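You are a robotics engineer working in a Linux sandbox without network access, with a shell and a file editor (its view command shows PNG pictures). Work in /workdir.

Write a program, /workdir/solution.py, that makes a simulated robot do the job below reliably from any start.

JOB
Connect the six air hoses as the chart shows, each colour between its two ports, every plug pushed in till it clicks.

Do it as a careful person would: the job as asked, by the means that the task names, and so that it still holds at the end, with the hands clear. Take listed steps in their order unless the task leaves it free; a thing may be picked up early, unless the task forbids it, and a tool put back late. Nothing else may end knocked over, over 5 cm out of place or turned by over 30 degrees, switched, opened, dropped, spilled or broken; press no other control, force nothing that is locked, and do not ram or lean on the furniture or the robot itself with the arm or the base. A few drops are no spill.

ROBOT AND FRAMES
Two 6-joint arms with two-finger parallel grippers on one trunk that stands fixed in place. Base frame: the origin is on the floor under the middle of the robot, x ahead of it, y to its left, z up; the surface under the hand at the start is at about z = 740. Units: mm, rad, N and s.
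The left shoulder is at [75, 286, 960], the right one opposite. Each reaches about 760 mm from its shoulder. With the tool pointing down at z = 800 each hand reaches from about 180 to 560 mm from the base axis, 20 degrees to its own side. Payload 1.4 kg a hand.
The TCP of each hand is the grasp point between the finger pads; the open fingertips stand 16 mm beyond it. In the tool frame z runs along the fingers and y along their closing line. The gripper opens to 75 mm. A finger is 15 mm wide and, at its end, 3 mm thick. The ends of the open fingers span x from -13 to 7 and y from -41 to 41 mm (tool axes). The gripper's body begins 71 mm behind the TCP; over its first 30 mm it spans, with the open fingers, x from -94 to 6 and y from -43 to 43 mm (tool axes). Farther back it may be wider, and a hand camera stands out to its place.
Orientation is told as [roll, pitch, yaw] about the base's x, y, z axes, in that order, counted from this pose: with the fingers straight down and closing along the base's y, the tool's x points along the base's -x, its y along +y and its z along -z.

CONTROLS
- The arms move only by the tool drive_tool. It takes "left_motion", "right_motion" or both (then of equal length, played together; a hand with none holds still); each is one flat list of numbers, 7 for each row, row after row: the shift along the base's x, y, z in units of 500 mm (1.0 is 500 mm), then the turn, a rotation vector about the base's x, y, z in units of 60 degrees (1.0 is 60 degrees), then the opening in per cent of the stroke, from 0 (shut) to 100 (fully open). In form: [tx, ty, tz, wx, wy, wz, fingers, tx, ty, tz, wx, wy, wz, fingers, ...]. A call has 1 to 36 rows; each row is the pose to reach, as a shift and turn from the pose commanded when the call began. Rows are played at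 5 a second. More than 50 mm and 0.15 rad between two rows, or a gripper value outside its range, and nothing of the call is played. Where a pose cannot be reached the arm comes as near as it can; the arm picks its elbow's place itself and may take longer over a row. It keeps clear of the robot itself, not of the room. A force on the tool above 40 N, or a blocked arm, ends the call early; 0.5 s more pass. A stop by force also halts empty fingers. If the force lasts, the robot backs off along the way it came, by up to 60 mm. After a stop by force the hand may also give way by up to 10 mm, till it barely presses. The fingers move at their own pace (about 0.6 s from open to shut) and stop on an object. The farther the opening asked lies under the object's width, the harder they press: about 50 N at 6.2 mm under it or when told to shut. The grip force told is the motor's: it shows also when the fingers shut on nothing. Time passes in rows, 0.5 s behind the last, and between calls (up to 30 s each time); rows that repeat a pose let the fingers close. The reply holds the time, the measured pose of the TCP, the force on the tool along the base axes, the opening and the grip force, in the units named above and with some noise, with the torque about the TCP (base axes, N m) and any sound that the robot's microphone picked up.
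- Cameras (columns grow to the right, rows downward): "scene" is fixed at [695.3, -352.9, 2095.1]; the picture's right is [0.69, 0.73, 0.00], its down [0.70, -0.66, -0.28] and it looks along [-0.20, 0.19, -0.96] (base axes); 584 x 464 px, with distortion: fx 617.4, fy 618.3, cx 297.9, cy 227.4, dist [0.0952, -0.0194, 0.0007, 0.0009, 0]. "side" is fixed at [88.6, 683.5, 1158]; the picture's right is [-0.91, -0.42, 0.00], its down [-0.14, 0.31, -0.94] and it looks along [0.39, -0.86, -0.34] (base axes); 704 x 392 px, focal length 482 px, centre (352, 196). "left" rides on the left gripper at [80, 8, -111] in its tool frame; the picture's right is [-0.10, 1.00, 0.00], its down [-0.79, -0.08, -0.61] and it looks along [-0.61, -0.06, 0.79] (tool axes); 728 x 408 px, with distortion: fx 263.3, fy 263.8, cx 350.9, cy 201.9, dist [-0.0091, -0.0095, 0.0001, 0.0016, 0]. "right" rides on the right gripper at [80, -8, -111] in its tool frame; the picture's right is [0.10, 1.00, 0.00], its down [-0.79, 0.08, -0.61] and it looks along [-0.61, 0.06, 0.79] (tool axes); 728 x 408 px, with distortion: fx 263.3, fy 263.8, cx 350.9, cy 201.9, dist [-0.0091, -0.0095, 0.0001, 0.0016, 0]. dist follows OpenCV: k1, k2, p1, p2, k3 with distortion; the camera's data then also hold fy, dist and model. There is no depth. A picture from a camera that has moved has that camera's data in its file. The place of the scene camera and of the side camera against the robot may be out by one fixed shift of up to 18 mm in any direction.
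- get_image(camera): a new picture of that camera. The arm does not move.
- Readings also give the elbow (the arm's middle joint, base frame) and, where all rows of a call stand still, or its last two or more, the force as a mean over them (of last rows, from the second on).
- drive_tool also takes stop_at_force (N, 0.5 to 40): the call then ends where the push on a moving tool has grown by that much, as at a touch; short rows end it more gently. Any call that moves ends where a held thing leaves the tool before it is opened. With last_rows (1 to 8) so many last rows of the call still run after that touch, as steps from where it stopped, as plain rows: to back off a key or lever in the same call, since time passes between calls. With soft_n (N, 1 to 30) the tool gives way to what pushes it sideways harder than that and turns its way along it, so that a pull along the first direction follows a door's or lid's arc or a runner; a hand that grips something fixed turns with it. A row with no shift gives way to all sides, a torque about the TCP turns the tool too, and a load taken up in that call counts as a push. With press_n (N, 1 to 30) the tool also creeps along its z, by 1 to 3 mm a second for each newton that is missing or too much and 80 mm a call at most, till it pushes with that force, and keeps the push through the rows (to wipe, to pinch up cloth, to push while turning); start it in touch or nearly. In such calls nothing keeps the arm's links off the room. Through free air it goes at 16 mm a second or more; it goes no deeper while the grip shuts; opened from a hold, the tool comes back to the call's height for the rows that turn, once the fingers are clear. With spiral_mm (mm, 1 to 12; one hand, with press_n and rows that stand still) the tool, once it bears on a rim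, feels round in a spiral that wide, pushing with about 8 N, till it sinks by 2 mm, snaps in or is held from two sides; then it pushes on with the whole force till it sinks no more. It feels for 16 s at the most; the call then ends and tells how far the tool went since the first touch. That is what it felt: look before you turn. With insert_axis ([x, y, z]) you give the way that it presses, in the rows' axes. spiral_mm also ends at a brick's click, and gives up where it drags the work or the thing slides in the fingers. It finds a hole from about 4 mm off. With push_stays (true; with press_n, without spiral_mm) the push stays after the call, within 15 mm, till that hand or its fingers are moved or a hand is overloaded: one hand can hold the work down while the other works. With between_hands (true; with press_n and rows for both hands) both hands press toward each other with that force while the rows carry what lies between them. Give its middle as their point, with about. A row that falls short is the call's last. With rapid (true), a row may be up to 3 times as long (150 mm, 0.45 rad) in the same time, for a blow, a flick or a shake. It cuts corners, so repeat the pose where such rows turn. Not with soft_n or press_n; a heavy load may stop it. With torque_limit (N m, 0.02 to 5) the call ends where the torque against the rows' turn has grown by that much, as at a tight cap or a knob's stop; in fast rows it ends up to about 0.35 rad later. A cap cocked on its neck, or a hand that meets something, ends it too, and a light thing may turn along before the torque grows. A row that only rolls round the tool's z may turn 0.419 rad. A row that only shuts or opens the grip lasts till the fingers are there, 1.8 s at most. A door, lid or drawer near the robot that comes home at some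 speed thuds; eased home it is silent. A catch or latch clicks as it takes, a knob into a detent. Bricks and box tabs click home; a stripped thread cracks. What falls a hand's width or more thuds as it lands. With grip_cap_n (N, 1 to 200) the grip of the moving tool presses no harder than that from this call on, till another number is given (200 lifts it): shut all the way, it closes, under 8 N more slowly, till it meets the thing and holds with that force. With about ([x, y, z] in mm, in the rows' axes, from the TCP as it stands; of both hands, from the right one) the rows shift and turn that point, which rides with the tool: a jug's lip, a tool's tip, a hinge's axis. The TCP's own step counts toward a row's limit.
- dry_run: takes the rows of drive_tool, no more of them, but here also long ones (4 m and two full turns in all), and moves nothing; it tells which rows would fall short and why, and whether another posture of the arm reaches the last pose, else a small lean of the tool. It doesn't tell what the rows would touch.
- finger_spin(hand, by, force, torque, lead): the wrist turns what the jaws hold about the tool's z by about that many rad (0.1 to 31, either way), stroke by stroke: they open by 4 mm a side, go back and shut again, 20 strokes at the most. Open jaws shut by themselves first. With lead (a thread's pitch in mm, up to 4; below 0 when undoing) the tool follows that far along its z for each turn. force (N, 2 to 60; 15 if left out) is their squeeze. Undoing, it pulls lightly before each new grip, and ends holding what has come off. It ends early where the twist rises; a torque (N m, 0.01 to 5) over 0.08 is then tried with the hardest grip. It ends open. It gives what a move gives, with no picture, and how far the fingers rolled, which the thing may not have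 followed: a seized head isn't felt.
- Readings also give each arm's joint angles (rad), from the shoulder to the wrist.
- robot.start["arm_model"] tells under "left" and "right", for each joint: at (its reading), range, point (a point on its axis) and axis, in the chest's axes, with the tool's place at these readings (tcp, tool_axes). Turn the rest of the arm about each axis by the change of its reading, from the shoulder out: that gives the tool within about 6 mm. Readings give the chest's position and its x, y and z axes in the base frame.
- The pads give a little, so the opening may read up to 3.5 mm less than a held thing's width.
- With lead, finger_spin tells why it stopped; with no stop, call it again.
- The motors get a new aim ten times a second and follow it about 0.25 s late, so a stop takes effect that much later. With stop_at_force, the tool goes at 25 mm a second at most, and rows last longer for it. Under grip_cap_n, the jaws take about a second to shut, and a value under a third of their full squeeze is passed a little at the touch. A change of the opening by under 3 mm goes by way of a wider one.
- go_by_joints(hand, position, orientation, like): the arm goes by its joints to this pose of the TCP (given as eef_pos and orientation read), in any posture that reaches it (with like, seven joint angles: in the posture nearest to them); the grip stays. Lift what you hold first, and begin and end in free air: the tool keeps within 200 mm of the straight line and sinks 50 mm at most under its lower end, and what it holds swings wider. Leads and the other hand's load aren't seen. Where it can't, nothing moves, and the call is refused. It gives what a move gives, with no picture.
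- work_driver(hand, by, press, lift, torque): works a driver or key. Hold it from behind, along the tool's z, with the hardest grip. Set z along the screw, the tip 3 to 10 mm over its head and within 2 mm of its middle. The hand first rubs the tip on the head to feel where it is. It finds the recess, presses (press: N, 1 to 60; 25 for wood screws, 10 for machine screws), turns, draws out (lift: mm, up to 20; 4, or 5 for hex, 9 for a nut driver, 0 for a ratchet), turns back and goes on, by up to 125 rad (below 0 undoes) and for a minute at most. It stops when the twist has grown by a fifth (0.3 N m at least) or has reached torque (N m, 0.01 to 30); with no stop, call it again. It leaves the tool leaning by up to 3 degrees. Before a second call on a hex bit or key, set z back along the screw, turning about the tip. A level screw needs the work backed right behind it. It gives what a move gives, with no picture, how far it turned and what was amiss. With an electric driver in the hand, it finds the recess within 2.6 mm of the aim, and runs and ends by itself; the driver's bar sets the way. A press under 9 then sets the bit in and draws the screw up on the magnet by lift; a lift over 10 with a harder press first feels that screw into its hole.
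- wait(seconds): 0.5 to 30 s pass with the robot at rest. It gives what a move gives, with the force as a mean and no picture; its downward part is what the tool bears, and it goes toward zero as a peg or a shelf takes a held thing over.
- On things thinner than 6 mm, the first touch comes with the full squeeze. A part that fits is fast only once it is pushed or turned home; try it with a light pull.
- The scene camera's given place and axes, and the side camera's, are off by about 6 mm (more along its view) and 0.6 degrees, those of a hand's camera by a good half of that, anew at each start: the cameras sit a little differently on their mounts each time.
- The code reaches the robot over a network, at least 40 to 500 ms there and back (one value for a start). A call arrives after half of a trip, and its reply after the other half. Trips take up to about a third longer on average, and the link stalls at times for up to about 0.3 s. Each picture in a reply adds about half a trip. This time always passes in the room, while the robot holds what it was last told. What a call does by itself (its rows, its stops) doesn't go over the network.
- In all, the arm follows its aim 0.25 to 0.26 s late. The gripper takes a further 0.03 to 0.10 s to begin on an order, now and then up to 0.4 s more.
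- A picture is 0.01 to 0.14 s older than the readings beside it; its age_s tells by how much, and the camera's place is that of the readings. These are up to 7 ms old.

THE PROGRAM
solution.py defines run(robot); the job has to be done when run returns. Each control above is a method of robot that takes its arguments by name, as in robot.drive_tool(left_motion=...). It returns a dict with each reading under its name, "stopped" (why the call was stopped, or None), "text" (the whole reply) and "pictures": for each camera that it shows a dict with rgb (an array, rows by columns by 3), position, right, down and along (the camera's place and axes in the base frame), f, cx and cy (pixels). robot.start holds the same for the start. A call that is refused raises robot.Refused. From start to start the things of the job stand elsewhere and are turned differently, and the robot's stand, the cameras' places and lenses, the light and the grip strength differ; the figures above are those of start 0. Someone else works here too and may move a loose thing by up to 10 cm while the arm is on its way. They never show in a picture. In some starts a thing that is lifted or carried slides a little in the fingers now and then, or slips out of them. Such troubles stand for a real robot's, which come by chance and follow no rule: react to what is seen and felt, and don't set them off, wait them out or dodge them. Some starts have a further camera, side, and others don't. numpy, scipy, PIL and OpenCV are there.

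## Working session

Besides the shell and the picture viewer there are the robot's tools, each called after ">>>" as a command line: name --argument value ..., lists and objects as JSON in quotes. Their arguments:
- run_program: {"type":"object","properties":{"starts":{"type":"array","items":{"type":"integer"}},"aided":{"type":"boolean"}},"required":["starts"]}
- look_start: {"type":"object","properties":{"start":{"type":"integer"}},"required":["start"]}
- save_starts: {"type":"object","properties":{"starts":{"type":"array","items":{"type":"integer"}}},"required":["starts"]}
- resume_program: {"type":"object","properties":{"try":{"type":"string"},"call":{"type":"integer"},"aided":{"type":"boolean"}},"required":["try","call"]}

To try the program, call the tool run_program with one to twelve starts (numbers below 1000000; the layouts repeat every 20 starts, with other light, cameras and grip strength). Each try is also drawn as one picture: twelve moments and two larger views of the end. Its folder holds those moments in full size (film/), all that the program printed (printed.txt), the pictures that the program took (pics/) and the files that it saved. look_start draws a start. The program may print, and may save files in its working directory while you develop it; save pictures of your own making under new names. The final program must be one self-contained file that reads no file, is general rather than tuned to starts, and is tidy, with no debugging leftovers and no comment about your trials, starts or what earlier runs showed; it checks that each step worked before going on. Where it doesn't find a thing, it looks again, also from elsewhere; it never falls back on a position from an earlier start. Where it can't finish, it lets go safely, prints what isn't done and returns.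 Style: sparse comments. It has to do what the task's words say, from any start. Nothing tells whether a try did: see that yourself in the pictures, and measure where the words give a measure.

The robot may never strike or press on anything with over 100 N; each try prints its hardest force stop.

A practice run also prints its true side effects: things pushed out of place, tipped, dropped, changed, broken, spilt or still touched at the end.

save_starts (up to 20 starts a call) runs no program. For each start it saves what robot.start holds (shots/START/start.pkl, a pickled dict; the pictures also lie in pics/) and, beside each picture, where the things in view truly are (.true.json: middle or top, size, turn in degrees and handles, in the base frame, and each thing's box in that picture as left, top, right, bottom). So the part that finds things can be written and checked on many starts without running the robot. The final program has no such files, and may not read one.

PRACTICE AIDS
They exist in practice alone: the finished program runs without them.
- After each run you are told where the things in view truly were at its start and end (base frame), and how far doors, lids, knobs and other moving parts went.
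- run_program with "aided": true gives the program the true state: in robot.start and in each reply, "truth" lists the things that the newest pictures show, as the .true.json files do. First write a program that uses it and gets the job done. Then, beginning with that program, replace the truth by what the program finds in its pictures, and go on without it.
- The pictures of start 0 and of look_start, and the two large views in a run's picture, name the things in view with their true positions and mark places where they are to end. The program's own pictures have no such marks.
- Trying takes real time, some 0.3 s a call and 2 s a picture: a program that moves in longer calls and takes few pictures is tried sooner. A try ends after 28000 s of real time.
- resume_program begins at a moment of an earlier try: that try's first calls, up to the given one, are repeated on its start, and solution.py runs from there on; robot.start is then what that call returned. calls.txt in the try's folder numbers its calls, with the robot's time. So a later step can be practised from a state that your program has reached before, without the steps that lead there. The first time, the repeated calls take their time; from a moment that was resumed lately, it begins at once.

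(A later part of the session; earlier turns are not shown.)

```bash
cd /workdir && cat src/d_hand.py src/e_plan.py
```

```text
RACK_GUESS = np.array([525., 0, 740])
STROKE = 75.
STIFFNESS = np.array([240, 240, 240, 26, 15, 15]) * 1e3
SLACK = np.array([.8, .8, 1.3, .002, .004, .002])


def attitude(pitch, yaw=0., roll=0.):
    """Tool axes with the fingers leaning forward by pitch; degrees."""
    return rot(np.radians(yaw) * EZ) @ rot(np.radians(roll) * EX) @ rot(-np.radians(pitch) * EY) @ DOWN


class Arm:
    """The chain of one arm's joints, in the base frame."""

    def __init__(self, model, chest):
        self.turning = [any(axis) for axis in model['axis']]
        self.axes, self.pivots, self.rest, self.limits = (np.array(model[k], float)[self.turning]
                                                          for k in ('axis', 'point', 'at', 'range'))
        self.tcp, self.tool_axes, self.chest = np.array(model['tcp']), np.array(model['tool_axes']).T, np.array(chest)

    def chain(self, angles):
        """The tool's place and axes, and its shift and turn for a turn of each joint."""
        R, t, axes, pivots = np.eye(3), self.chest, [], []
        for axis, pivot, step in zip(self.axes, self.pivots, rot(self.axes * (angles - self.rest)[:, None])):
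            axes.append(R @ axis)
            pivots.append(R @ pivot + t)
            R = R @ step
            t = pivots[-1] - R @ pivot
        p = R @ self.tcp + t
        return p, R @ self.tool_axes, np.c_[np.cross(axes, p - pivots), axes].T

    def solve(self, angles, shift, turn):
        """Joint angles that shift and turn the tool so from the given ones, and by how much they miss."""
        p, R, J = self.chain(angles)
        goal, weight = (p + shift, turn @ R), np.r_[1, 1, 1, 200, 200, 200]
        for _ in range(40):
            miss = np.r_[goal[0] - p, turn_of(goal[1] @ R.T)] * weight
            if np.linalg.norm(miss) < .1:
                break
            A = J * weight[:, None]
            step = np.linalg.solve(A.T @ A + 200 * np.eye(6), A.T @ miss)
            angles = np.clip(angles + step * min(1, .3 / abs(step).max()), *(self.limits + [.05, -.05]).T)
            p, R, J = self.chain(angles)
        return angles, np.linalg.norm(miss)


class Hand:
    """One arm with its camera. A Kalman filter learns from each picture how far its readings are off."""

    def __init__(self, robot, side, rack):
        self.robot, self.side, self.rack = robot, side, rack
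        self.sign = 1 if side == 'left' else -1
        self.reply = robot.start
        self.arm = Arm(robot.start['arm_model'][side], robot.start['chest position'])
        self.aim = self.read()
        self.opening = STROKE
        self.snapped = self.popped = False
        view = View(robot.start['pictures'][side])
        self.told_mount = self.aim[1].T @ (view.p - self.aim[0])
        self.mount_axes = self.aim[1].T @ view.R
        self.mount = self.told_mount.copy()
        # rack origin, joint offsets, sag, camera seat (shift, turn) and the slack of the present pose
        self.error = np.zeros(24)
        self.spread = np.diag(np.r_[40, 120, 3, [.025] * 6, [.02] * 3, [3.] * 3, [.006] * 3, SLACK] ** 2)
        self.seen_from = self.aim[0]
        self.lost = True

    def read(self):
        return (np.array(self.reply[self.side + '_eef_pos'], float),
                Rotation.from_euler('xyz', self.reply[self.side + '_orientation']).as_matrix() @ DOWN)

    @property
    def angles(self):
        return np.array(self.reply[self.side + '_joint angles'], float)[self.arm.turning]

    @property
    def width(self):
        return self.reply[self.side + '_gripper_width']

    @property
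    def force(self):
        return np.array(self.reply[self.side + '_contact_force'], float)

    def slopes(self, angles):
        """How the camera's shift and turn depend on the error terms."""
        _, R, J = self.arm.chain(angles)
        J[:3] -= skew(R @ self.told_mount) @ J[3:]
        return np.c_[np.eye(6)[:, :3], J, (J * -J[2] / 300)[:, 1:4], np.kron(np.eye(2), R), np.eye(6)]

    def true_pose(self, p, R, angles):
        d = self.slopes(angles) @ self.error
        axes = rot(d[3:]) @ R
        return p + R @ self.told_mount - RACK_GUESS + d[:3] - axes @ self.mount, axes

    def pose(self):
        """Where the tool truly is, as well as that is known."""
        return self.true_pose(*self.read(), self.angles)

    def reading_for(self, p, R):
        """The reading at which the tool would truly have this pose, and by how much the arm falls short."""
        (aim_p, aim_R), angles, short = self.read(), self.angles, 0.
        for last in (False, True):
            true_p, true_R = self.true_pose(aim_p, aim_R, angles)
            aim_p, aim_R = aim_p + p - true_p, R @ true_R.T @ aim_R
            if not last:
                angles, short = self.arm.solve(angles, p - true_p, R @ true_R.T)
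        return (aim_p, aim_R), short

    def reaches(self, p, R, spare=8.):
        outward = unit((p + RACK_GUESS - self.arm.pivots[1] - self.arm.chest) * [1, 1, 0])
        return self.reading_for(p + spare * outward, R)[1] < 1

    def loosen(self, share):
        keep = np.r_[np.ones(18), np.full(6, np.sqrt(1 - share))]
        self.error *= keep
        self.spread = self.spread * np.outer(keep, keep) + np.diag(np.r_[np.zeros(18), share * SLACK ** 2])

    def look(self):
        """A picture, placed in the rack frame, with the tool's pose as tcp and axes."""
        view = View(self.robot.get_image(camera=self.side)['pictures'][self.side])
        here = self.read()[0]
        self.loosen(min(1, .15 + np.linalg.norm(here - self.seen_from) / 100))
        self.seen_from = here
        J = self.slopes(self.angles)
        d, doubt = J @ self.error, J @ self.spread @ J.T
        p0, R0 = view.p, view.R = view.p - RACK_GUESS + d[:3], rot(d[3:]) @ view.R
        rough = np.sqrt(doubt[3:, 3:].trace()) > .012
        known = self.rack.locate(view, doubt, 190 if self.lost else 25 if rough else 4)
        if known is None and not self.lost and not rough:
            known = self.rack.locate(view, doubt, 25)
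        if known is not None:
            gain = self.spread @ J.T @ np.linalg.inv(doubt)
            self.error += gain @ np.r_[view.p - p0, turn_of(view.R @ R0.T)]
            self.spread -= gain @ (doubt - np.linalg.inv(np.linalg.inv(doubt) + known)) @ gain.T
            self.lost = False
        view.placed = known is not None
        view.axes = view.R @ self.mount_axes.T
        view.tcp = view.p - view.axes @ self.mount
        view.width = self.width
        return paint_colours(view)

    def drive(self, aims, opening=None, step=40., hold=0, **options):
        """Plays rows through the aims, which are poses in the readings' terms; False if it was stopped."""
        if opening is not None:
            self.opening = opening
        path, (p0, R0) = [], self.aim
        for p, R in aims:
            turn = turn_of(R @ R0.T)
            count = max(1, int(np.ceil(max(np.linalg.norm(p - p0) / step, np.linalg.norm(turn) / .13))))
            path += [(p0 + (p - p0) * k / count, rot(turn * k / count) @ R0) for k in range(1, count + 1)]
            p0, R0 = p, R
        path += path[-1:] * hold
        for first in range(0, len(path), 36):
            rows = [np.r_[(p - self.aim[0]) / 500, turn_of(R @ self.aim[1].T) * 3 / np.pi, self.opening / STROKE * 100]
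                    for p, R in path[first:first + 36]]
            self.reply = self.robot.drive_tool(**{self.side + '_motion': np.ravel(rows).tolist()}, **options)
            self.aim = path[first + len(rows) - 1]
            heard = ' '.join(line for line in self.reply['text'].splitlines() if line.startswith('heard'))
            self.snapped |= 'snap' in heard or 'click' in heard
            self.popped |= 'pop' in heard
            if self.reply['stopped']:
                self.aim = self.read()
                return False
        return True

    def lag(self):
        p, R = self.read()
        return np.r_[self.aim[0] - p, turn_of(self.aim[1] @ R.T)]

    def go(self, *poses, **options):
        return self.drive([self.reading_for(p, R)[0] for p, R in poses], **options)

    def fly(self, *poses, **options):
        """Goes through free air, where a large lag can only mean that the aim was lost track of."""
        for _ in range(3):
            arrived = self.go(*poses, **options)
            if arrived and np.linalg.norm(self.lag() * [1, 1, 1, 200, 200, 200]) < 10:
                return True
            self.aim, poses = self.read(), poses[-1:]
        return False

    def steered(self, p, R):
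        """The aim that brings the tool to a near pose if it goes on trailing as it does now."""
        true_p, true_R = self.pose()
        return self.aim[0] + p - true_p, R @ true_R.T @ self.aim[1]

    def steer(self, p, R, step=6., **options):
        return self.drive([self.steered(p, R)], step=step, **options)

    def shift(self, by, **options):
        return self.drive([(self.aim[0] + by, self.aim[1])], **options)

    def grip(self, opening):
        return self.drive([self.aim], opening=opening, hold=1)

    def loaded(self, aim, force, at):
        """The aim that keeps the soft arm at the given one while a point of the tool pushes with force."""
        _, R, J = self.arm.chain(self.angles)
        give = J @ (J.T @ np.r_[force, np.cross(R @ at, force)] / STIFFNESS)
        return aim[0] + give[:3], rot(give[3:]) @ aim[1]

    def gauge_fingers(self, views):
        """Finds the camera's seat on the hand from where the fingertips show."""
        tips = [(view, side, uv) for view in views for side, uv in finger_tips(view, self.mount)]
        if len(tips) < 3 or np.ptp([side * view.width / 2 for view, side, _ in tips]) < 50:
            return False

        def misses(mount):
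            return np.ravel([view.pixels(((FINGER_TIP + [0, view.width / 2, 0]) * [1, side, 1] - mount) @ self.mount_axes) - uv
                             for view, side, uv in tips])

        fit = least_squares(lambda m: np.r_[misses(m), (m - self.told_mount) / 15], self.mount, loss='soft_l1', f_scale=.4)
        if np.sort(abs(misses(fit.x)))[max(5, len(tips) * 3 // 2 - 1)] > 1.:
            return False
        self.mount = fit.x
        return True


PITCH, RISE = 28., 15.7
CORNER = np.array([6., 0, 15.5])
BLADE_Z, BLADE_FRONT, BLADE_THICK = [-56, -48, -15, 16], [-94, -58, -32, -9], [25, 23, 8.5, 3]


def mesh(*axes):
    return np.stack(np.meshgrid(*axes, indexing='ij'), -1)


def blade_points(opening):
    """Points in the tool frame that fill the open fingers and the gap between them."""
    points = []
    for z in (14.5, 10, 5, 0, -6, -12, -18, -25, -32, -39):
        for x in np.arange(6, np.interp(z, BLADE_Z, BLADE_FRONT) - 1, -5):
            points += [(x, side * y, z) for side in (1, -1)
                       for y in np.arange(opening / 2 + np.interp(z, BLADE_Z, BLADE_THICK) - .5, 1, -2.5)]
    return np.array(points)


def hull_points(opening):
    """Points on the outside of the fingers, the gripper's body and its camera (tool frame)."""
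    z = np.linspace(16, -56, 19)
    half = opening / 2 + np.interp(z, BLADE_Z, BLADE_THICK)
    points = [np.c_[np.interp(z, BLADE_Z, BLADE_FRONT), side * half * share, z] for side in (1, -1) for share in (1, .5)]
    points += [np.c_[np.full(19, 7), side * half, z] for side in (1, -1)]
    points += [mesh(np.linspace(-94, 6, 6), np.linspace(-45, 45, 7), [-71]), mesh([60, 82, 104], [-30, 0, 30], [-88])]
    return np.vstack([part.reshape(-1, 3) for part in points])


BLADES = {opening: blade_points(opening) for opening in (18, 21, 24)}
HULLS = {opening: hull_points(opening) for opening in (0, 18, 21, 24)}


def intrusion(points, filled):
    """How deep the points come into the table, the rack or the plugs in its ports."""
    x, y, z = np.moveaxis(points, -1, 0)
    top = np.where(abs(y) < 115, 99, np.where(abs(abs(y) - 300) < 25, 120, 0))
    depth = [-z - 1, np.minimum.reduce([x + 8, 332 - abs(y), 8 - z]), np.minimum.reduce([x + 3, 328 - abs(y), 77 - z]),
             np.minimum(x - 6, top - z)]
    depth += [np.minimum(x + 42, RADIUS + 1.5 - np.hypot(y - PORTS[port], z - HOLE_Z)) for port in filled]
    return np.maximum(np.max(depth, (0, -1)), 0)


class Scene:
    """Pictures of one moment, and the loose plugs in them with their hoses."""

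    def __init__(self, views, filled, colours=COLOURS):
        self.views, self.filled, self.traces, self.ways = views, set(filled), {}, {}
        self.seated = {port: seated(port) for port in filled}
        self.plugs = []
        for plug in find_plugs(views, colours):
            on_a_hose = plug.score < .55 and any(
                other.colour == plug.colour and np.linalg.norm(self.way(other)[:20, :3] - plug.p, axis=1).min() < 8
                for other in self.plugs)
            if plug.score > .42 and not on_a_hose and self.is_loose(plug) and self.traced(plug)[12][1][0] < 9:
                self.plugs.append(plug)

    def is_loose(self, plug):
        return all(np.linalg.norm(plug.p - other.p) > 13 for other in self.seated.values())

    def traced(self, plug):
        if plug not in self.traces:
            self.traces[plug] = trace(self.views, plug, 1.1 * HOSE)
        return self.traces[plug]

    def way(self, plug):
        """Places (x, y, z, yaw) along the plug's hose, from the plug on."""
        if plug not in self.ways:
            self.ways[plug] = course(self.traced(plug)[:int(.95 * HOSE / STEP)])
        return self.ways[plug]

    def is_left(self, plug):
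        """Whether the plug is the left one of its hose, laid as a plain U that opens to the rack."""
        yaws = self.way(plug)[:int(.8 * HOSE / STEP), 3]
        return yaws[-1] > yaws[0]

    def link(self, plug, other):
        return link_cost(self.traced(plug), other)[0] + max(0, .55 - other.score)

    def mate(self, port, before):
        """The loose end of the hose in this port and how doubtful it is; plugs that lie as before are less likely."""
        plug = self.seated[port]
        steps = self.traced(plug)
        loose = [other for other in self.plugs if other.colour == plug.colour]
        ends = loose + [other for other in self.seated.values() if other.colour == plug.colour and other is not plug]
        doubts = np.array([self.link(plug, other) for other in loose] + [np.inf])
        if len(ends) == 3 and loose:
            rest = np.array([min(self.link(*(end for end in ends if end is not other)), .8) for other in loose])
            doubts[:-1] += rest - rest.min()
        doubts[:-1] += [.12 * any(np.linalg.norm(other.p - old.p) < 3.5 for old in before) for other in loose]
        if doubts.min() > .4:
            end = course(steps[:int(HOSE / STEP) + 1])[-1]
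            guess = np.r_[end[:2] + TAIL * heading(end[3])[:2], max(end[2], RADIUS), end[3], 0]
            loose.append(fit_plug(self.views, plug.colour, guess, [9, 9, 4, .3, .15]))
            if self.is_loose(loose[-1]) and all(np.linalg.norm(loose[-1].p - other.p) > 8 for other in loose[:-1]):
                doubts[-1] = self.link(plug, loose[-1]) + .1
        if np.isinf(doubts.min()):
            return np.inf, None
        other = loose[doubts.argmin()]
        if other not in self.plugs:
            _, step, index = link_cost(steps, other)
            self.ways[other] = course(steps[:step + 1], index)[::-1] + [0, 0, 0, np.pi]
        return doubts.min(), other

    def clutter(self, points, plug, length=150.):
        """For each point, how surely a hose or plug is there, apart from this plug and a length of its hose."""
        shape, points = points.shape[:-1], points.reshape(-1, 3)
        own = np.vstack([plug.at(np.array([NOSE, BODY])), self.way(plug)[:int(length / STEP), :3]])
        seen, least = np.zeros((len(COLOURS), len(points))), np.ones((len(COLOURS), len(points)))
        for view in self.views:
            scale = view.K[0, 0] / max((plug.p - view.p) @ view.R[:, 2], 100)
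            line = np.round(np.clip(view.project(own), -1e4, 1e4)).astype(np.int32)
            mask = np.zeros(view.free.shape, np.uint8)
            cv2.polylines(mask, [line], False, 1, int(scale * 7 + 2))
            cv2.polylines(mask, [line[1:3]], False, 1, int(scale * 15 + 2))
            uv = view.project(points)
            sight = view.sample(uv, view.free) * view.inside(uv)
            clear = sight * (1 - view.sample(uv, mask.astype(np.float32)))
            ground_x = view.p[0] + (points[:, 0] - view.p[0]) * view.p[2] / np.maximum(view.p[2] - points[:, 2], 1)
            for k, colour in enumerate(COLOURS):
                value = view.sample(uv, view.maps[colour])
                valid = clear if colour in (plug.colour, 'black') else sight
                least[k] = np.minimum(least[k], np.maximum(value, 1 - valid))
                seen[k] = np.maximum(seen[k], value * valid * ((ground_x < -9) | (colour == 'red')))
        return np.clip(np.minimum(seen, least).max(0) * 2 - .6, 0, 1).reshape(shape)

    def entries(self, plug, part, port):
        """Places beside a part where shut fingers can come down, as level offsets, and their costs."""
        along, aside = np.arange(-57, 49, 3.), np.arange(-45, 46, 3.)
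        frame = rot(part.pose[3] * EZ)
        column = mesh(along, aside, np.arange(RADIUS + 7, 58 - min(part.p[2], 30), 4))
        cover = self.clutter(part.p + column @ frame.T, plug).max(2)
        cover = .6 * cv2.blur(cover, (5, 7)) + .4 * cv2.blur(cover, (7, 9))
        offsets = mesh(along + 3, aside, [0])[4:-4:2, 3:-3:2].reshape(-1, 3)
        costs = 22 * cover[4:-4:2, 3:-3:2].ravel() + np.linalg.norm(offsets, axis=1) / 14 + offsets[:, 0].clip(0) / 40
        offsets = offsets @ frame.T
        return offsets, costs + (offsets[:, 1] * np.sign(part.p[1] - PORTS[port])).clip(0) / 40

    def rated(self, plug, port, grasps):
        """The grasps with the best entry and the cost of each, cheapest first."""
        points = [grasp.p + BLADES[grasp.opening] @ grasp.R.T for grasp in grasps]
        cells, index = np.unique(np.round(np.vstack(points) / 1.5), axis=0, return_inverse=True)
        met = np.split(self.clutter(cells * 1.5, plug)[index.ravel()], np.cumsum([len(p) for p in points]))
        entries = {part: self.entries(plug, part, port) for part in {grasp.part for grasp in grasps}}
        for grasp, hits, places in zip(grasps, met, points):
            firmness = np.interp(places[:, 2] - grasp.part.p[2], [8, 20], [1, .03]) + .12 * (places[:, 0] > -50)
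            grasp.met = (hits * firmness).sum()
            grasp.hit = intrusion(grasp.p + HULLS[grasp.opening] @ grasp.R.T, self.filled)
            offsets, costs = entries[grasp.part]
            best = np.argsort(costs)[:30]
            hulls = grasp.p + RISE * EZ + offsets[best, None] + HULLS[0] @ grasp.R.T
            costs = costs[best] + 4 * intrusion(hulls, self.filled)
            grasp.entry = offsets[best[costs.argmin()]]
            grasp.way_in = costs.min()  # dbg
            grasp.cost += grasp.met + 4 * grasp.hit + costs.min()
        return sorted(grasps, key=lambda grasp: grasp.cost)

    def plug_grasps(self, plug, port):
        """Grasps with which the plug can be pushed home."""
        return self.rated(plug, port, [
            Grasp(plug, along, pitch, roll, opening, aside, .3 * (along < -10) + .6 * (pitch > PITCH) + abs(roll) / 12 + extra)
            for along in (-10, -13) for pitch in (PITCH, 34) for roll in (0, -14, 14)
            for opening, aside, extra in ((24, 0, 0), (18, 0, .4), (21, 3, .8), (21, -3, .8))])

    def holds(self, plug, port):
        """Grasps on the plug or on its hose with which it can be laid elsewhere."""
        way = self.way(plug)
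        parts = [(plug, along, max(0, .5 - plug.score) * 30) for along in (-10, -2)]
        for k in range(4, min(24, len(way) - 2), 2):
            chord = way[k - 2] - way[k + 2]
            part = Plug(plug.colour, [*way[k, :3], np.arctan2(chord[1], chord[0]), 0], 0.)
            parts.append((part, -7, 1 + k / 6 + 4 * abs(np.sin(chord[3]))))
        return self.rated(plug, port, [Grasp(part, along, pitch, 0, 21, 0, cost + (pitch > 12) * .5, turned)
                                       for part, along, cost in parts for pitch in (12, PITCH) for turned in (False, True)])

    def spots(self, plug, port):
        """Poses for laying the plug down in the clear before its port, best first."""
        corner = np.array([-250, PORTS[port] - 200.])
        cover = self.clutter(mesh(corner[0] + np.arange(62) * 4, corner[1] + np.arange(101) * 4, np.arange(3, 56, 4)), plug, 250)
        cover = np.maximum(cover[..., :5].max(2), .5 * cover.max(2))
        spots = mesh(np.arange(-170, -74, 12), PORTS[port] + np.arange(-132, 133, 12), [RADIUS],
                     np.radians(np.arange(-120, 121, 20)), [0]).reshape(-1, 5)
        room = mesh(np.arange(-48, 33, 4), np.arange(-18, 19, 4), [0]).reshape(-1, 3)
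        places = spots[:, None, :2] + (room @ rot(-spots[:, 3:4] * EZ))[..., :2]
        covered = ndimage.map_coordinates(cover, np.moveaxis((places - corner) / 4, 2, 0), order=1).mean(1)
        costs = (40 * covered + 2.5 * abs(spots[:, 3]) + np.hypot(spots[:, 0] + 105, (spots[:, 1] - PORTS[port]) / 2) / 40
                 + np.linalg.norm(spots[:, :2] - plug.p[:2], axis=1) / 80)
        return spots[np.argsort(costs)]


class Grasp:
    """The tool's pose on a plug or a piece of hose: where along it the fingertips come, and how the tool leans."""

    def __init__(self, part, along, pitch, roll, opening, aside, cost, turned=False):
        self.along, self.pitch, self.roll, self.opening, self.aside = along, pitch, roll, opening, aside
        self.cost, self.turned, self.entry = cost, turned, np.zeros(3)
        self.put_on(part)

    def put_on(self, part):
        self.part = part
        frame = rot(part.pose[3] * EZ) @ rot(-part.pose[4] * EY) @ rot(np.pi * self.turned * EZ)
        self.R = frame @ attitude(self.pitch, 0, self.roll)
        corner = part.p + frame @ rot(np.radians(self.roll) * EX) @ [self.along, self.aside, -6.2]
        lowest = corner[2] - abs(self.R[2, 1]) * (self.opening / 2 + 1.5)
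        self.p = corner - self.R @ CORNER - self.R[:, 2] * max(0, .3 - lowest)

    def laying(self, plug, spot):
        """The tool's pose that brings the plug, held so, to the spot."""
        turn = rot((spot[3] - plug.pose[3]) * EZ)
        place = spot[:2] + (turn @ (self.part.p - plug.p))[:2]
        part = Plug(plug.colour, [*place, RADIUS + 1.5, self.part.pose[3] + spot[3] - plug.pose[3], 0])
        laid = Grasp(part, self.along, self.pitch, 0, self.opening, 0, 0, self.turned)
        return laid.p, laid.R
```

```bash
cd /workdir && cat src/f_job.py dbg.py
```

```text
HELD, NOSE_BIAS = 12.4, np.array([.6, 0, -1.1])
ORDER = (0, 1, 2, 5, 3, 4)


def twin_of(line):
    return next((other for other in CHART if other[0] == line[0] and other != line), None)


class Job:
    def __init__(self, robot):
        self.rack = Rack()
        self.hands = [Hand(robot, side, self.rack) for side in ('left', 'right')]
        self.hand = None
        self.places = {line: (PORTS[line[1]] + PORTS[line[2]]) / 2 for line in CHART}
        self.troubles = {line: 0 for line in CHART}
        self.moves = {line: 0 for line in CHART}
        self.before = {colour: [] for colour in COLOURS}
        self.missed = []

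    def park(self, hand):
        p, R = hand.read()
        aims = [(p + [-30, 0, 890 - p[2]], R)] if p[2] < 880 else []
        hand.drive(aims + [(np.array([330, 350. * hand.sign, 1000]), attitude(0))], step=48)

    def use(self, hand):
        if self.hand not in (None, hand):
            self.park(self.hand)
        self.hand = hand
        return hand

    def by_side(self, y):
        """The hands, the nearer to this place first; the working hand is favoured."""
        y = y - self.hands[0].error[1]
        return sorted(self.hands, key=lambda hand: -hand.sign * y - 45 * (hand is self.hand))

    def prepare(self, hand):
        """Finds the rack with this hand's camera, and the fingertips in its picture."""
        self.use(hand)
        for x, y, z, pitch in ((380, 120, 900, 18), (350, 40, 910, 20), (380, 200, 900, 18), (400, 80, 930, 10)):
            hand.drive([(np.array([x, y * hand.sign, z], float), attitude(pitch))], opening=0)
            if hand.look().placed:
                break
        else:
            return False
        views = []
        for x, y, z in ((-150, 330, 150), (-110, 400, 140), (-190, 250, 160), (-170, 150, 170), (-140, 380, 190)):
            hand.fly((np.array([x, y * hand.sign, z], float), attitude(0)), opening=STROKE)
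            views.append(hand.look())
            hand.grip(35)
            views.append(hand.look())
            if hand.gauge_fingers(views):
                break
        print(' fingers', len(views), hand.mount, hand.told_mount)  # dbg
        return True

    def survey(self, y, x=-180.):
        """Pictures from four sides of a place; ports that they show bare count as free again."""
        TAG[0] = 'survey'  # dbg
        y = np.clip(y, -290, 290)
        hand = self.use(self.by_side(y)[0])
        side = 1 if hand.pose()[0][1] > y else -1
        views = []
        for ahead, aside, z in ((50, 85, 160), (-48, 60, 175), (-48, -85, 175), (50, -60, 160)):
            hand.fly((np.array([x + ahead, y + aside * side, z]), attitude(0)), opening=0, step=48)
            views.append(hand.look())
        for line in CHART:
            for port in self.rack.filled & set(line[1:]):
                if (self.rack.bareness(views, port) or 0) > .43:
                    print('R bare', port)  # dbg
                    self.rack.filled.remove(port)
                    self.places[line] = PORTS[port]
        return [view for view in views if view.placed] or views

    def inspect(self):
        """Looks at all ports; after a pop that left none bare, the plug that stands out most is done again."""
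        filled, popped = set(self.rack.filled), any(hand.popped for hand in self.hands)
        views = [view for y in (190, -190) for view in self.survey(y)]
        if popped and filled and filled == self.rack.filled:
            fits = {port: fit_plug([view for view in views if abs(view.p[1] - PORTS[port]) < 230], seated(port).colour,
                                   seated(port).pose, [4, .7, .7, .04, .03]) for port in filled}
            port = min(fits, key=lambda port: fits[port].p[0])
            print(' depths', {port: fit.p[0].round(1) for port, fit in fits.items()})  # dbg
            if fits[port].p[0] < -19:
                print('R stands out', port)  # dbg
                self.rack.filled.remove(port)
        for hand in self.hands:
            hand.popped = False

    def locate_hoses(self, views):
        plugs = [plug for plug in find_plugs(views) if plug.score > .45]
        for colour in COLOURS:
            ys = sorted((plug.p[1] for plug in plugs if plug.colour == colour), reverse=True)
            lines = [line for line in CHART if line[0] == colour]
            if len(ys) >= 2 * len(lines) - 1:
                self.places[lines[-1]], self.places[lines[0]] = np.mean(ys[-2:]), np.mean(ys[:2])
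        print(' places', list(self.places.values()))  # dbg

    def ports(self, line, filled):
        return sorted((port for port in line[1:] if (port in self.rack.filled) == filled), key=PORTS.get) if line else []

    def options(self, scene, line):
        """The loose plugs in the scene that may go to a port of this line, each with its port."""
        free, twin = self.ports(line, False), twin_of(line)
        loose, twin_free = [plug for plug in scene.plugs if plug.colour == line[0]], self.ports(twin, False)
        print(' loose', [np.r_[plug.pose, plug.score] for plug in loose])  # dbg
        if len(free) == 1:
            doubt, plug = scene.mate(self.ports(line, True)[0], self.before[line[0]] if twin_free else [])
            print(' mate', doubt, plug and plug.pose, plug and plug.score)  # dbg
            if doubt < (.6 if twin_free else .8):
                return [(plug, free[0])]
            return [(plug, free[0]) for plug in loose[:1] if not twin_free]
        if len(twin_free) == 1:
            doubt, taken = scene.mate(self.ports(twin, True)[0], [])
            loose = [plug for plug in loose if doubt < .6 and plug is not taken]
        elif twin_free:
            loose = [plug for plug in loose
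                     if abs(plug.p[1] - self.places[line]) < abs(plug.p[1] - self.places[twin]) + 30]
        return [(plug, free[int(scene.is_left(plug))]) for plug in loose if free]

    def seek(self, line):
        """Looks where the hose was last, then from elsewhere; gives the scene and the options in it."""
        y = self.places[line]
        for y, x in ((y, -180), (y + 45, -160), (y - 45, -200), (240, -180), (0, -180), (-240, -180)):
            scene = Scene(self.survey(y, x), self.rack.filled, [line[0]])
            options = self.options(scene, line)
            if options:
                return scene, options
        return None, []

    def hand_for(self, grasp, port):
        """A hand that reaches the grasp and, if one is named, the port."""
        for hand in self.by_side((grasp.p[1] + 2 * PORTS[port]) / 3 if port else grasp.p[1]):
            if hand.reaches(grasp.p, grasp.R) and (
                    not port or hand.reaches(np.array([-24., PORTS[port], 55]), attitude(grasp.pitch), spare=14)):
                return hand

    def cheapest(self, grasps, port, extra):
        """The best of the grasps that a hand reaches, as cost, grasp and hand."""
        costs = [grasp.cost + extra + 6 * sum(np.linalg.norm(grasp.p - place) < 12 for place in self.missed) for grasp in grasps]
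        for k in np.argsort(costs)[:30]:
            hand = self.hand_for(grasps[k], port)
            if hand:
                g = grasps[k]; print(' plan', port, hand.side, 'part', g.part.pose, 'score %.2f cost %.1f met %.1f hit %.1f in %.1f' % (g.part.score, costs[k], g.met, g.hit, g.way_in), g.along, g.pitch, g.roll, g.opening, g.aside, g.turned, 'entry', g.entry)  # dbg
                return costs[k], grasps[k], hand
        return np.inf, None, None

    def aim_again(self, hand, grasp, spread):
        """Looks, and moves the grasp to where its plug now shows; False if it doesn't show."""
        view, part = hand.look(), grasp.part
        if not part.score:
            return True
        plug = fit_plug([view], part.colour, part.pose, [spread, spread, .8, .04 * spread, .03], .8)
        print(' refit', plug.pose, '%.2f' % plug.score)  # dbg
        if plug.score > .42:
            grasp.put_on(plug)
        return plug.score > .3

    def pick(self, hand, grasp):
        """Comes down shut, slides over the part so that hanging hoses go aside, opens and grips."""
        TAG[0] = 'pick'  # dbg
        above = grasp.p + grasp.entry
        hand.fly((above + [-10, 0, 100], grasp.R), (above + 57 * EZ, grasp.R), opening=0)
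        if not self.aim_again(hand, grasp, 2):
            return False
        if not hand.steer(grasp.p + grasp.entry + RISE * EZ, grasp.R, step=12):
            return False
        if grasp.entry.any() and not hand.steer(grasp.p + RISE * EZ, grasp.R):
            return False
        hand.grip(grasp.opening)
        self.aim_again(hand, grasp, 2.5 if grasp.entry.any() else 1.2)
        if np.linalg.norm((hand.pose()[0] - grasp.p)[:2]) > 2.5:
            hand.steer(grasp.p + RISE * EZ, grasp.R)
        if not hand.steer(grasp.p, grasp.R):
            return False
        short = hand.pose()[0] - grasp.p
        print(' short', short)  # dbg
        if short[2] > 1:
            hand.shift(-min(short[2], 3) * EZ)
        hand.grip(0 if grasp.part.score else 2)
        hand.look()  # dbg
        print(' width', hand.width)  # dbg
        return abs(hand.width - HELD) < 1 if grasp.part.score else 3.2 < hand.width < 8

    def lifted(self, hand, grasp):
        """The way out from under other hoses and up."""
        p, R = hand.pose()
        back = -grasp.part.axis * (18 if grasp.part.score else 40)
        back[0], back[2] = min(back[0], -75 - p[0], 0), 4
        return [(p + back, R), (np.r_[(p + back)[:2], 85], R)]

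    def insert(self, hand, grasp, port):
        """Carries the held plug to the port and pushes it in till it snaps."""
        TAG[0] = 'insert ' + port  # dbg
        p, R = hand.pose()
        nose = R.T @ (grasp.part.at(NOSE) - p) * [1, 0, 1] + NOSE_BIAS
        print(' nose', nose)  # dbg
        R, hole = attitude(grasp.pitch), np.array([0, PORTS[port], HOLE_Z])

        def at(x, y=0., z=0.):
            return hole + [x, y, z] - R @ nose, R

        def nose_at():
            p, axes = hand.pose()
            return p + axes @ nose - hole

        def pressing(aim, depth, force):
            return hand.loaded((aim[0] + depth * EX, aim[1]), force * EX, nose)

        if not hand.go(*self.lifted(hand, grasp), at(-35, 0, 28), at(-24), at(-15), step=25):
            return False
        hand.snapped = False
        for y, z in ((0, 0), (0, 2.2), (0, -2.2), (2.2, 0), (-2.2, 0)):
            hand.look()
            if abs(hand.width - HELD) > 1.2 or np.linalg.norm(nose_at()[1:]) > 12:
                return False
            hand.steer(*at(-8, y, z), step=4)
            hand.steer(*at(-3, y, z), step=3)
            hand.look()
            print(' nose at', nose_at())  # dbg
            if np.linalg.norm(nose_at()[1:] - [y, z]) > 4:
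                return False
            aim = hand.steered(*at(0, y, z))
            hand.drive([pressing(aim, 2, 1), pressing(aim, 8, 10)], step=4)
            entered = nose_at()[0] > 6
            print(' entered', nose_at())  # dbg
            for force in (23, 28, 33) * int(entered):
                if hand.snapped or nose_at()[0] > 22 or not hand.drive([pressing(aim, 12, force)], step=5):
                    break
                print(' pushed', nose_at(), force, hand.snapped)  # dbg
            if hand.snapped:
                hand.drive([pressing(aim, 12, 0)], step=15)
                return True
            hand.go(at(0, y, z), at(-20, y, z), at(-14), step=12)
            if entered:
                break
        return False

    def lay_down(self, hand, scene, plug, grasp, port):
        """Lays the plug, held by the grasp, at a clear spot before its port."""
        TAG[0] = 'lay'  # dbg
        way = self.lifted(hand, grasp)
        p, R = way[0][0] * [1, 1, 0] + 22 * EZ, way[0][1]
        for spot in scene.spots(plug, port)[:600:3]:
            pose = grasp.laying(plug, spot)
            turn = turn_of(pose[1] @ R.T)[2]
            if abs(turn) < 2.4 and not intrusion(pose[0] + HULLS[24] @ pose[1].T, self.rack.filled) and hand.reaches(*pose):
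                p, R = pose
                print(' spot', spot)  # dbg
                break
        hand.go(*way, (np.r_[p[:2], 85], R), (p + 12 * EZ, R), step=25)
        hand.steer(p, R)

    def let_go(self, hand):
        hand.grip(23)
        p, R = hand.pose()
        hand.go((p - 45 * R[:, 2], R), (np.r_[min(p[0] - 40, -90), p[1], 140], R), step=30)

    def plan(self, scene, options, line):
        """The cheapest next step: whether it connects or only lays the plug elsewhere, and its means."""
        crowded = len(self.ports(twin_of(line), False)) == 2 and abs(self.places[line] - self.places[twin_of(line)]) < 220
        plans = []
        for plug, port in options:
            bias = abs(plug.p[1] - PORTS[port]) / 60 - 4 * plug.score - 4 * (crowded and port == line[2])
            cost, grasp, hand = self.cheapest(scene.plug_grasps(plug, port), port, max(0, .45 - plug.score) * 60)
            plans.append((cost + bias, cost, True, plug, port, grasp, hand))
        if min(plan[1] for plan in plans) > 7:
            for plug, port in options:
                cost, grasp, hand = self.cheapest(scene.holds(plug, port), None, 6 + 3 * self.moves[line])
                plans.append((cost + min(plan[0] - plan[1] for plan in plans if plan[2]), cost, False, plug, port, grasp, hand))
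        return min(plans, key=lambda plan: plan[0] if plan[5] else np.inf)[1:]

    def advance(self, line):
        """Tries to connect one more plug of the line's hose, or to lay it clear for that."""
        scene, options = self.seek(line)
        if not options:
            return False
        cost, connect, plug, port, grasp, hand = self.plan(scene, options, line)
        if not hand or cost > 6 and not self.ports(line, True) and not self.troubles[line]:
            print('R later', line, 'cost %.1f' % cost)  # dbg
            return False
        self.before[line[0]] = scene.plugs
        place, on_plug = grasp.p, grasp.part is plug
        held = self.pick(self.use(hand), grasp)
        if held and connect and self.insert(hand, grasp, port):
            self.rack.filled.add(port)
            self.places[line] = (3 * PORTS[port] + sum(PORTS[name] for name in line[1:])) / 5
        else:
            self.missed.append(place)
            if held and hand.width > 3.2:
                self.lay_down(hand, scene, grasp.part if on_plug else plug, grasp, port)
                self.places[line] = (hand.pose()[0][1] + self.places[line]) / 2
                self.moves[line] += not connect
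        self.let_go(hand)
        print('R', port, hand.side[0], 'cost %.1f' % cost, 'connect' if connect else 'move', '' if held else 'MISSED', 'in' if port in self.rack.filled else 'FAILED' if connect else '', 't=%.0f' % hand.reply['clock'], 'POP' * hand.popped)  # dbg
        return port in self.rack.filled

    def work(self):
        for hand in self.hands[::-1]:
            self.park(hand)
        views = []
        for hand in self.hands[::-1]:
            if not self.prepare(hand):
                return
            views += self.survey(170 * hand.sign)
        self.locate_hoses(views)
        inspected = False
        for _ in range(60):
            lines = [CHART[k] for k in ORDER if self.ports(CHART[k], False) and self.troubles[CHART[k]] < 9]
            if not lines and inspected:
                break
            inspected = not lines or any(hand.popped for hand in self.hands)
            if inspected:
                self.inspect()
                continue
            line = min(lines, key=lambda line: self.troubles[line] - 4.5 * len(self.ports(line, True)))
            self.troubles[line] += not self.advance(line)


def run(robot):
    job = Job(robot)
    job.work()
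    job.park(job.hand)
    for colour, *ports in CHART:
        for port in ports:
            if port not in job.rack.filled:
                print('Not done: no %s plug is in port %s.' % (colour, port))


import pickle, time
LOG = []; DR = []
_out = open('debug.txt', 'w')
_print = print
def print(*a):
    _print(*a, file=_out, flush=True)
    if not str(a[0]).startswith((' ', 'R')): _print(*a)
np.set_printoptions(precision=2, suppress=True, linewidth=200)
def rpy(R): return np.degrees(Rotation.from_matrix(R @ DOWN).as_euler('xyz'))
_look, _drive = Hand.look, Hand.drive
def look(self, *a, **k):
    t = time.process_time()
    v = _look(self, *a, **k)
    LOG.append(dict(n=len(LOG), side=self.side, rgb=cv2.imencode('.png', v.rgb.astype(np.uint8))[1], view={k: x for k, x in v.__dict__.items() if k not in ('rgb', 'maps', 'free')}, mount=self.mount.copy(),
                    reply={k: x for k, x in self.reply.items() if k not in ('pictures', 'arm_model')}, filled=set(self.rack.filled), error=self.error.copy(), tag=TAG[0], truth=TRUTH[0]))
    print('  look', len(LOG) - 1, 'call', CALLS[0], self.side, 'marks', None if v.marks is None else len(v.marks[0]), 'tcp', v.tcp, rpy(v.axes), 'slack', self.error[18:21], self.error[21:] * 57.3, 'cpu %.1f' % (time.process_time() - t))
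    return v
def drive(self, aims, *a, **k):
    ok = _drive(self, aims, *a, **k)
    r = self.reply; p, R = self.pose()
    DR.append(dict(call=CALLS[0], side=self.side, tag=TAG[0], aim=self.aim, read=self.read(), pose=(p, R), lag=self.lag(), J=self.arm.chain(self.angles)[2], F=self.force, T=r[self.side + '_torque'], q=r[self.side + '_joint angles'], text=r['text'], w=self.width))
    extra = [l for l in r['text'].split('\n') if not l.startswith(('left_', 'right_', 'chest', 'clock', 'left joints', 'right joints', 'stop'))]
    print('  drive call', CALLS[0], 't=%.1f' % r['clock'], self.side, 'at', p, rpy(R), 'lag', self.lag()[:3], self.lag()[3:] * 57.3, 'F', self.force, 'w', self.width, r[self.side + '_finger_force'], k or '', (r['stopped'] or '')[:90], extra or '')
    return ok
Hand.look, Hand.drive = look, drive
TAG = ['']; CALLS = [0]; TRUTH = [None]
class Spy:
    def __init__(s, r): s._r = r
    def __getattr__(s, n):
        f = getattr(s._r, n)
        if n not in ('drive_tool', 'get_image', 'wait', 'dry_run', 'go_by_joints'): return f
        def g(**k):
            out = f(**k); CALLS[0] += 1
            if out.get('truth'): TRUTH[0] = out['truth']
            return out
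        return g
_run = run
def run(robot):
    try:
        _run(Spy(robot))
    finally:
        pickle.dump(LOG, open('log.pkl', 'wb')); pickle.dump(DR, open('drives.pkl', 'wb'))
```

```bash
cd /workdir && for s in 1 0; do echo "== $s"; grep "^R " runs/007_start$s/debug.txt; done; cat sv.py cv_.py fl.py dev.py
```

```text
== 1
R AIR l cost 0.0 connect  in t=86 
R P l cost 0.6 connect  in t=126 
R A l cost 5.0 connect  in t=170 
R OUT l cost 0.6 connect  in t=216 
R later ('yellow', 'V', 'FEED') cost 8.0
R OPEN r cost 3.0 connect  in t=337 
R C r cost 1.0 connect  in t=389 
R D r cost 0.0 connect  in t=432 
R SHUT r cost 0.0 connect  in t=472 
R B r cost 11.2 connect  in t=528 
R later ('black', 'B', 'IN') cost inf
R later ('black', 'B', 'IN') cost inf
R later ('black', 'B', 'IN') cost inf
R later ('black', 'B', 'IN') cost inf
R later ('black', 'B', 'IN') cost inf
R FEED r cost 6.8 connect  in t=648 
R V r cost 1.1 connect  FAILED t=710 
R bare FEED
R later ('black', 'B', 'IN') cost inf
R later ('black', 'B', 'IN') cost inf
R FEED r cost 4.3 connect MISSED FAILED t=911 
R later ('black', 'B', 'IN') cost inf
R V r cost 0.0 connect  in t=967 
R FEED r cost 8.6 move   t=1002 
R FEED r cost 0.8 connect  in t=1044 
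== 0
R AIR l cost 0.0 connect  in t=74 
R P l cost 0.0 connect  in t=110 
R OUT l cost 5.2 connect  FAILED t=145 
R later ('black', 'B', 'IN') cost 11.6
R FEED r cost 0.9 connect  in t=191 
R V r cost 0.0 connect  in t=227 
R OPEN r cost 0.0 connect  in t=264 
R C r cost 12.6 move   t=292 POP
R bare OPEN
R D r cost -0.0 connect  in t=350 
R SHUT r cost 8.7 move MISSED  t=406 
R SHUT r cost 8.3 move   t=469 
R SHUT r cost 2.7 connect MISSED FAILED t=526 
R SHUT r cost 13.4 move   t=603 
R OUT l cost 0.0 connect  in t=765 
R A r cost 10.3 move   t=797 
R A l cost 25.1 connect  FAILED t=880 
R A l cost 9.4 connect  FAILED t=925 
R A l cost 20.6 move   t=958 
R A r cost 0.1 connect  in t=1001 
R C r cost 5.1 connect  in t=1096 
R later ('blue', 'C', 'OPEN') cost inf
R later ('blue', 'C', 'OPEN') cost inf
R later ('blue', 'C', 'OPEN') cost inf
R later ('blue', 'C', 'OPEN') cost inf
R later ('blue', 'C', 'OPEN') cost inf
R later ('blue', 'C', 'OPEN') cost inf
R IN r cost 2.2 connect  in t=1270 
R B r cost 0.0 connect  in t=1315 
R later ('blue', 'C', 'OPEN') cost inf
R SHUT l cost 13.7 move   t=1361 POP
R bare IN
R bare B
R later ('blue', 'C', 'OPEN') cost inf
from dev import *
run=sys.argv[1]; V=load(run)
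sel=sys.argv[2]
if sel=='s': idx=[i for i,v in enumerate(V) if v.log['tag']=='survey' and V[i-1].log['tag']!='survey']+[len(V)-3,len(V)-2]
else: idx=[int(a) for a in sel.split(',')]
idx=idx[int(sys.argv[3]):int(sys.argv[4])] if len(sys.argv)>4 else idx
ims=[]
for i in idx:
    v=V[i]; im=up(v); im=np.clip(im*165/np.percentile(im,85),0,255).astype(np.uint8)[70:, 104:624].copy()
    cv2.putText(im,'%d t=%.0f %s'%(i,v.log['reply']['clock'],v.log['tag']),(4,14),0,.5,(0,255,0),1); ims.append(im)
save('a',tile(ims,3))
from dev import *
# close views round the fingers: run, indices
ims=[]
for arg in sys.argv[1:]:
    run,sel=arg.split(':'); V=load(run)
    for i in [int(a) for a in sel.split(',')]:
        v=V[i]; u=v.project(v.tcp+v.axes@[0,0,22]); im=cv2.getRectSubPix(v.rgb,(156,140),(float(u[0]),float(u[1])))
        im=cv2.resize(im[::-1,::-1],None,fx=2,fy=2,interpolation=cv2.INTER_CUBIC)
        im=np.clip(255*(np.clip(im,0,255)/np.percentile(v.rgb,90)*.8)**.75,0,255).astype(np.uint8)
        cv2.putText(im,'%s %d t=%.0f %s w%.1f'%(run[9:],i,v.log['reply']['clock'],v.log['tag'],v.width),(4,14),0,.45,(0,255,0),1); ims.append(im)
save('a',tile(ims,5))
import sys,re
# print the log of one attempt: run, end time of the attempt
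run=sys.argv[1]; L=open(f'runs/{run}/debug.txt').read().split('\n')
for t in sys.argv[2].split(','):
    e=[i for i,l in enumerate(L) if l.startswith('R ') and 't=%s '%t in l+' '][0]
    s=max([i for i in range(e) if L[i].startswith('R ')]+[0])
    full=len(sys.argv)>3
    for l in L[s+1:e+1]:
        if full or not l.startswith('  '): print(l[:230])
        elif 'stopped' in l or 'heard' in l or 'left the' in l: print('   ',l[2:30],l[l.index(' w '):][:200])
    print('   looks',[int(m[1]) for l in L[s+1:e] for m in [re.match(r'  look (\d+)',l)] if m])
import glob, pickle, time, json, sys
for f in sorted(glob.glob('/workdir/src/*.py')): exec(compile(open(f).read(), f, 'exec'))
np.set_printoptions(precision=2,suppress=True,linewidth=180)
def save(name, im, k=1):
    im=np.clip(im,0,255).astype(np.uint8)
    if k!=1: im=cv2.resize(im,None,fx=k,fy=k,interpolation=cv2.INTER_CUBIC if k>1 else cv2.INTER_AREA)
    cv2.imwrite('/workdir/v/'+name+'.png', im[:,:,::-1] if im.ndim==3 else im)
def tile(ims,n):
    h=max(i.shape[0] for i in ims); w=max(i.shape[1] for i in ims)
    ims=[np.pad(i,((0,h-i.shape[0]),(0,w-i.shape[1]),(0,0))) for i in ims]
    while len(ims)%n: ims.append(np.zeros_like(ims[0]))
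    return np.vstack([np.hstack(ims[i:i+n]) for i in range(0,len(ims),n)])
def load(run):
    L=pickle.load(open(f'/workdir/runs/{run}/log.pkl','rb')); out=[]
    for l in L:
        v=View.__new__(View); v.__dict__.update(l['view']); v.rgb=cv2.imdecode(l['rgb'],1).astype(np.float32); v.log=l; out.append(v)
    return out
def up(v): return np.ascontiguousarray(v.rgb[::-1,::-1])
def draw(v,plugs,k=2):
    im=cv2.resize(np.clip(v.rgb,0,255).astype(np.uint8),None,fx=k,fy=k,interpolation=cv2.INTER_CUBIC)
    T=[]
    for p in plugs:
        u=(v.project(p.at(np.array([-TAIL,0,NOSE])))+.5)*k-.5; u=[tuple(int(round(a)) for a in b) for b in u]
        cv2.line(im,u[0],u[2],(0,255,0),1); cv2.circle(im,u[2],2,(255,0,255),-1); T.append((u[1],'%.2f'%p.score))
    im=np.ascontiguousarray(im[::-1,::-1])
    for u,t in T: cv2.putText(im,t,(im.shape[1]-u[0]+8,im.shape[0]-u[1]),0,.45,(255,255,255))
    return im
def truth_plugs(T):
    out=[]
    for t in (T['things'] if isinstance(T,dict) else T):
        if 'plug' in t['name']:
            yaw=np.radians(t['yaw']+90); tl=np.radians(t['tilt']); a=np.array([np.cos(yaw)*np.sin(tl),np.sin(yaw)*np.sin(tl),np.cos(tl)])
            out.append((t['name'].split()[0],np.array(t['centre']),a))
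    return out
def origin_of(V):
    "rack origin in the base frame from seated plugs"
    P=np.array([c for v in V[-8:] for n,c,a in truth_plugs(v.log['truth']) if abs(c[2]-785)<1.1 and abs(a[0])>.99])
    best=max((sum(min(abs(c[1]-y0-p) for p in PORTS.values())<1.6 for c in P),y0) for y0 in [c[1]-p for c in P for p in PORTS.values() if abs(c[1]-p)<115])
    d=[c[1]-min(PORTS.values(),key=lambda p:abs(c[1]-best[1]-p)) for c in P]
    return np.array([np.median(P[:,0])+11.3,np.median(d),740])
def held_truth(v,org):
    T=v.log['truth']
    if not T: return None
    c=[(np.linalg.norm(c-org-v.tcp),n,c-org,a) for n,c,a in truth_plugs(T)]
    if not c: return None
    d,n,c,a=min(c,key=lambda x:x[0])
    if d>25: return None
    if a@v.axes[:,0]>0: a=-a
    mid=c-3.3*a
    return n,v.axes.T@(mid-v.tcp),v.axes.T@a
```

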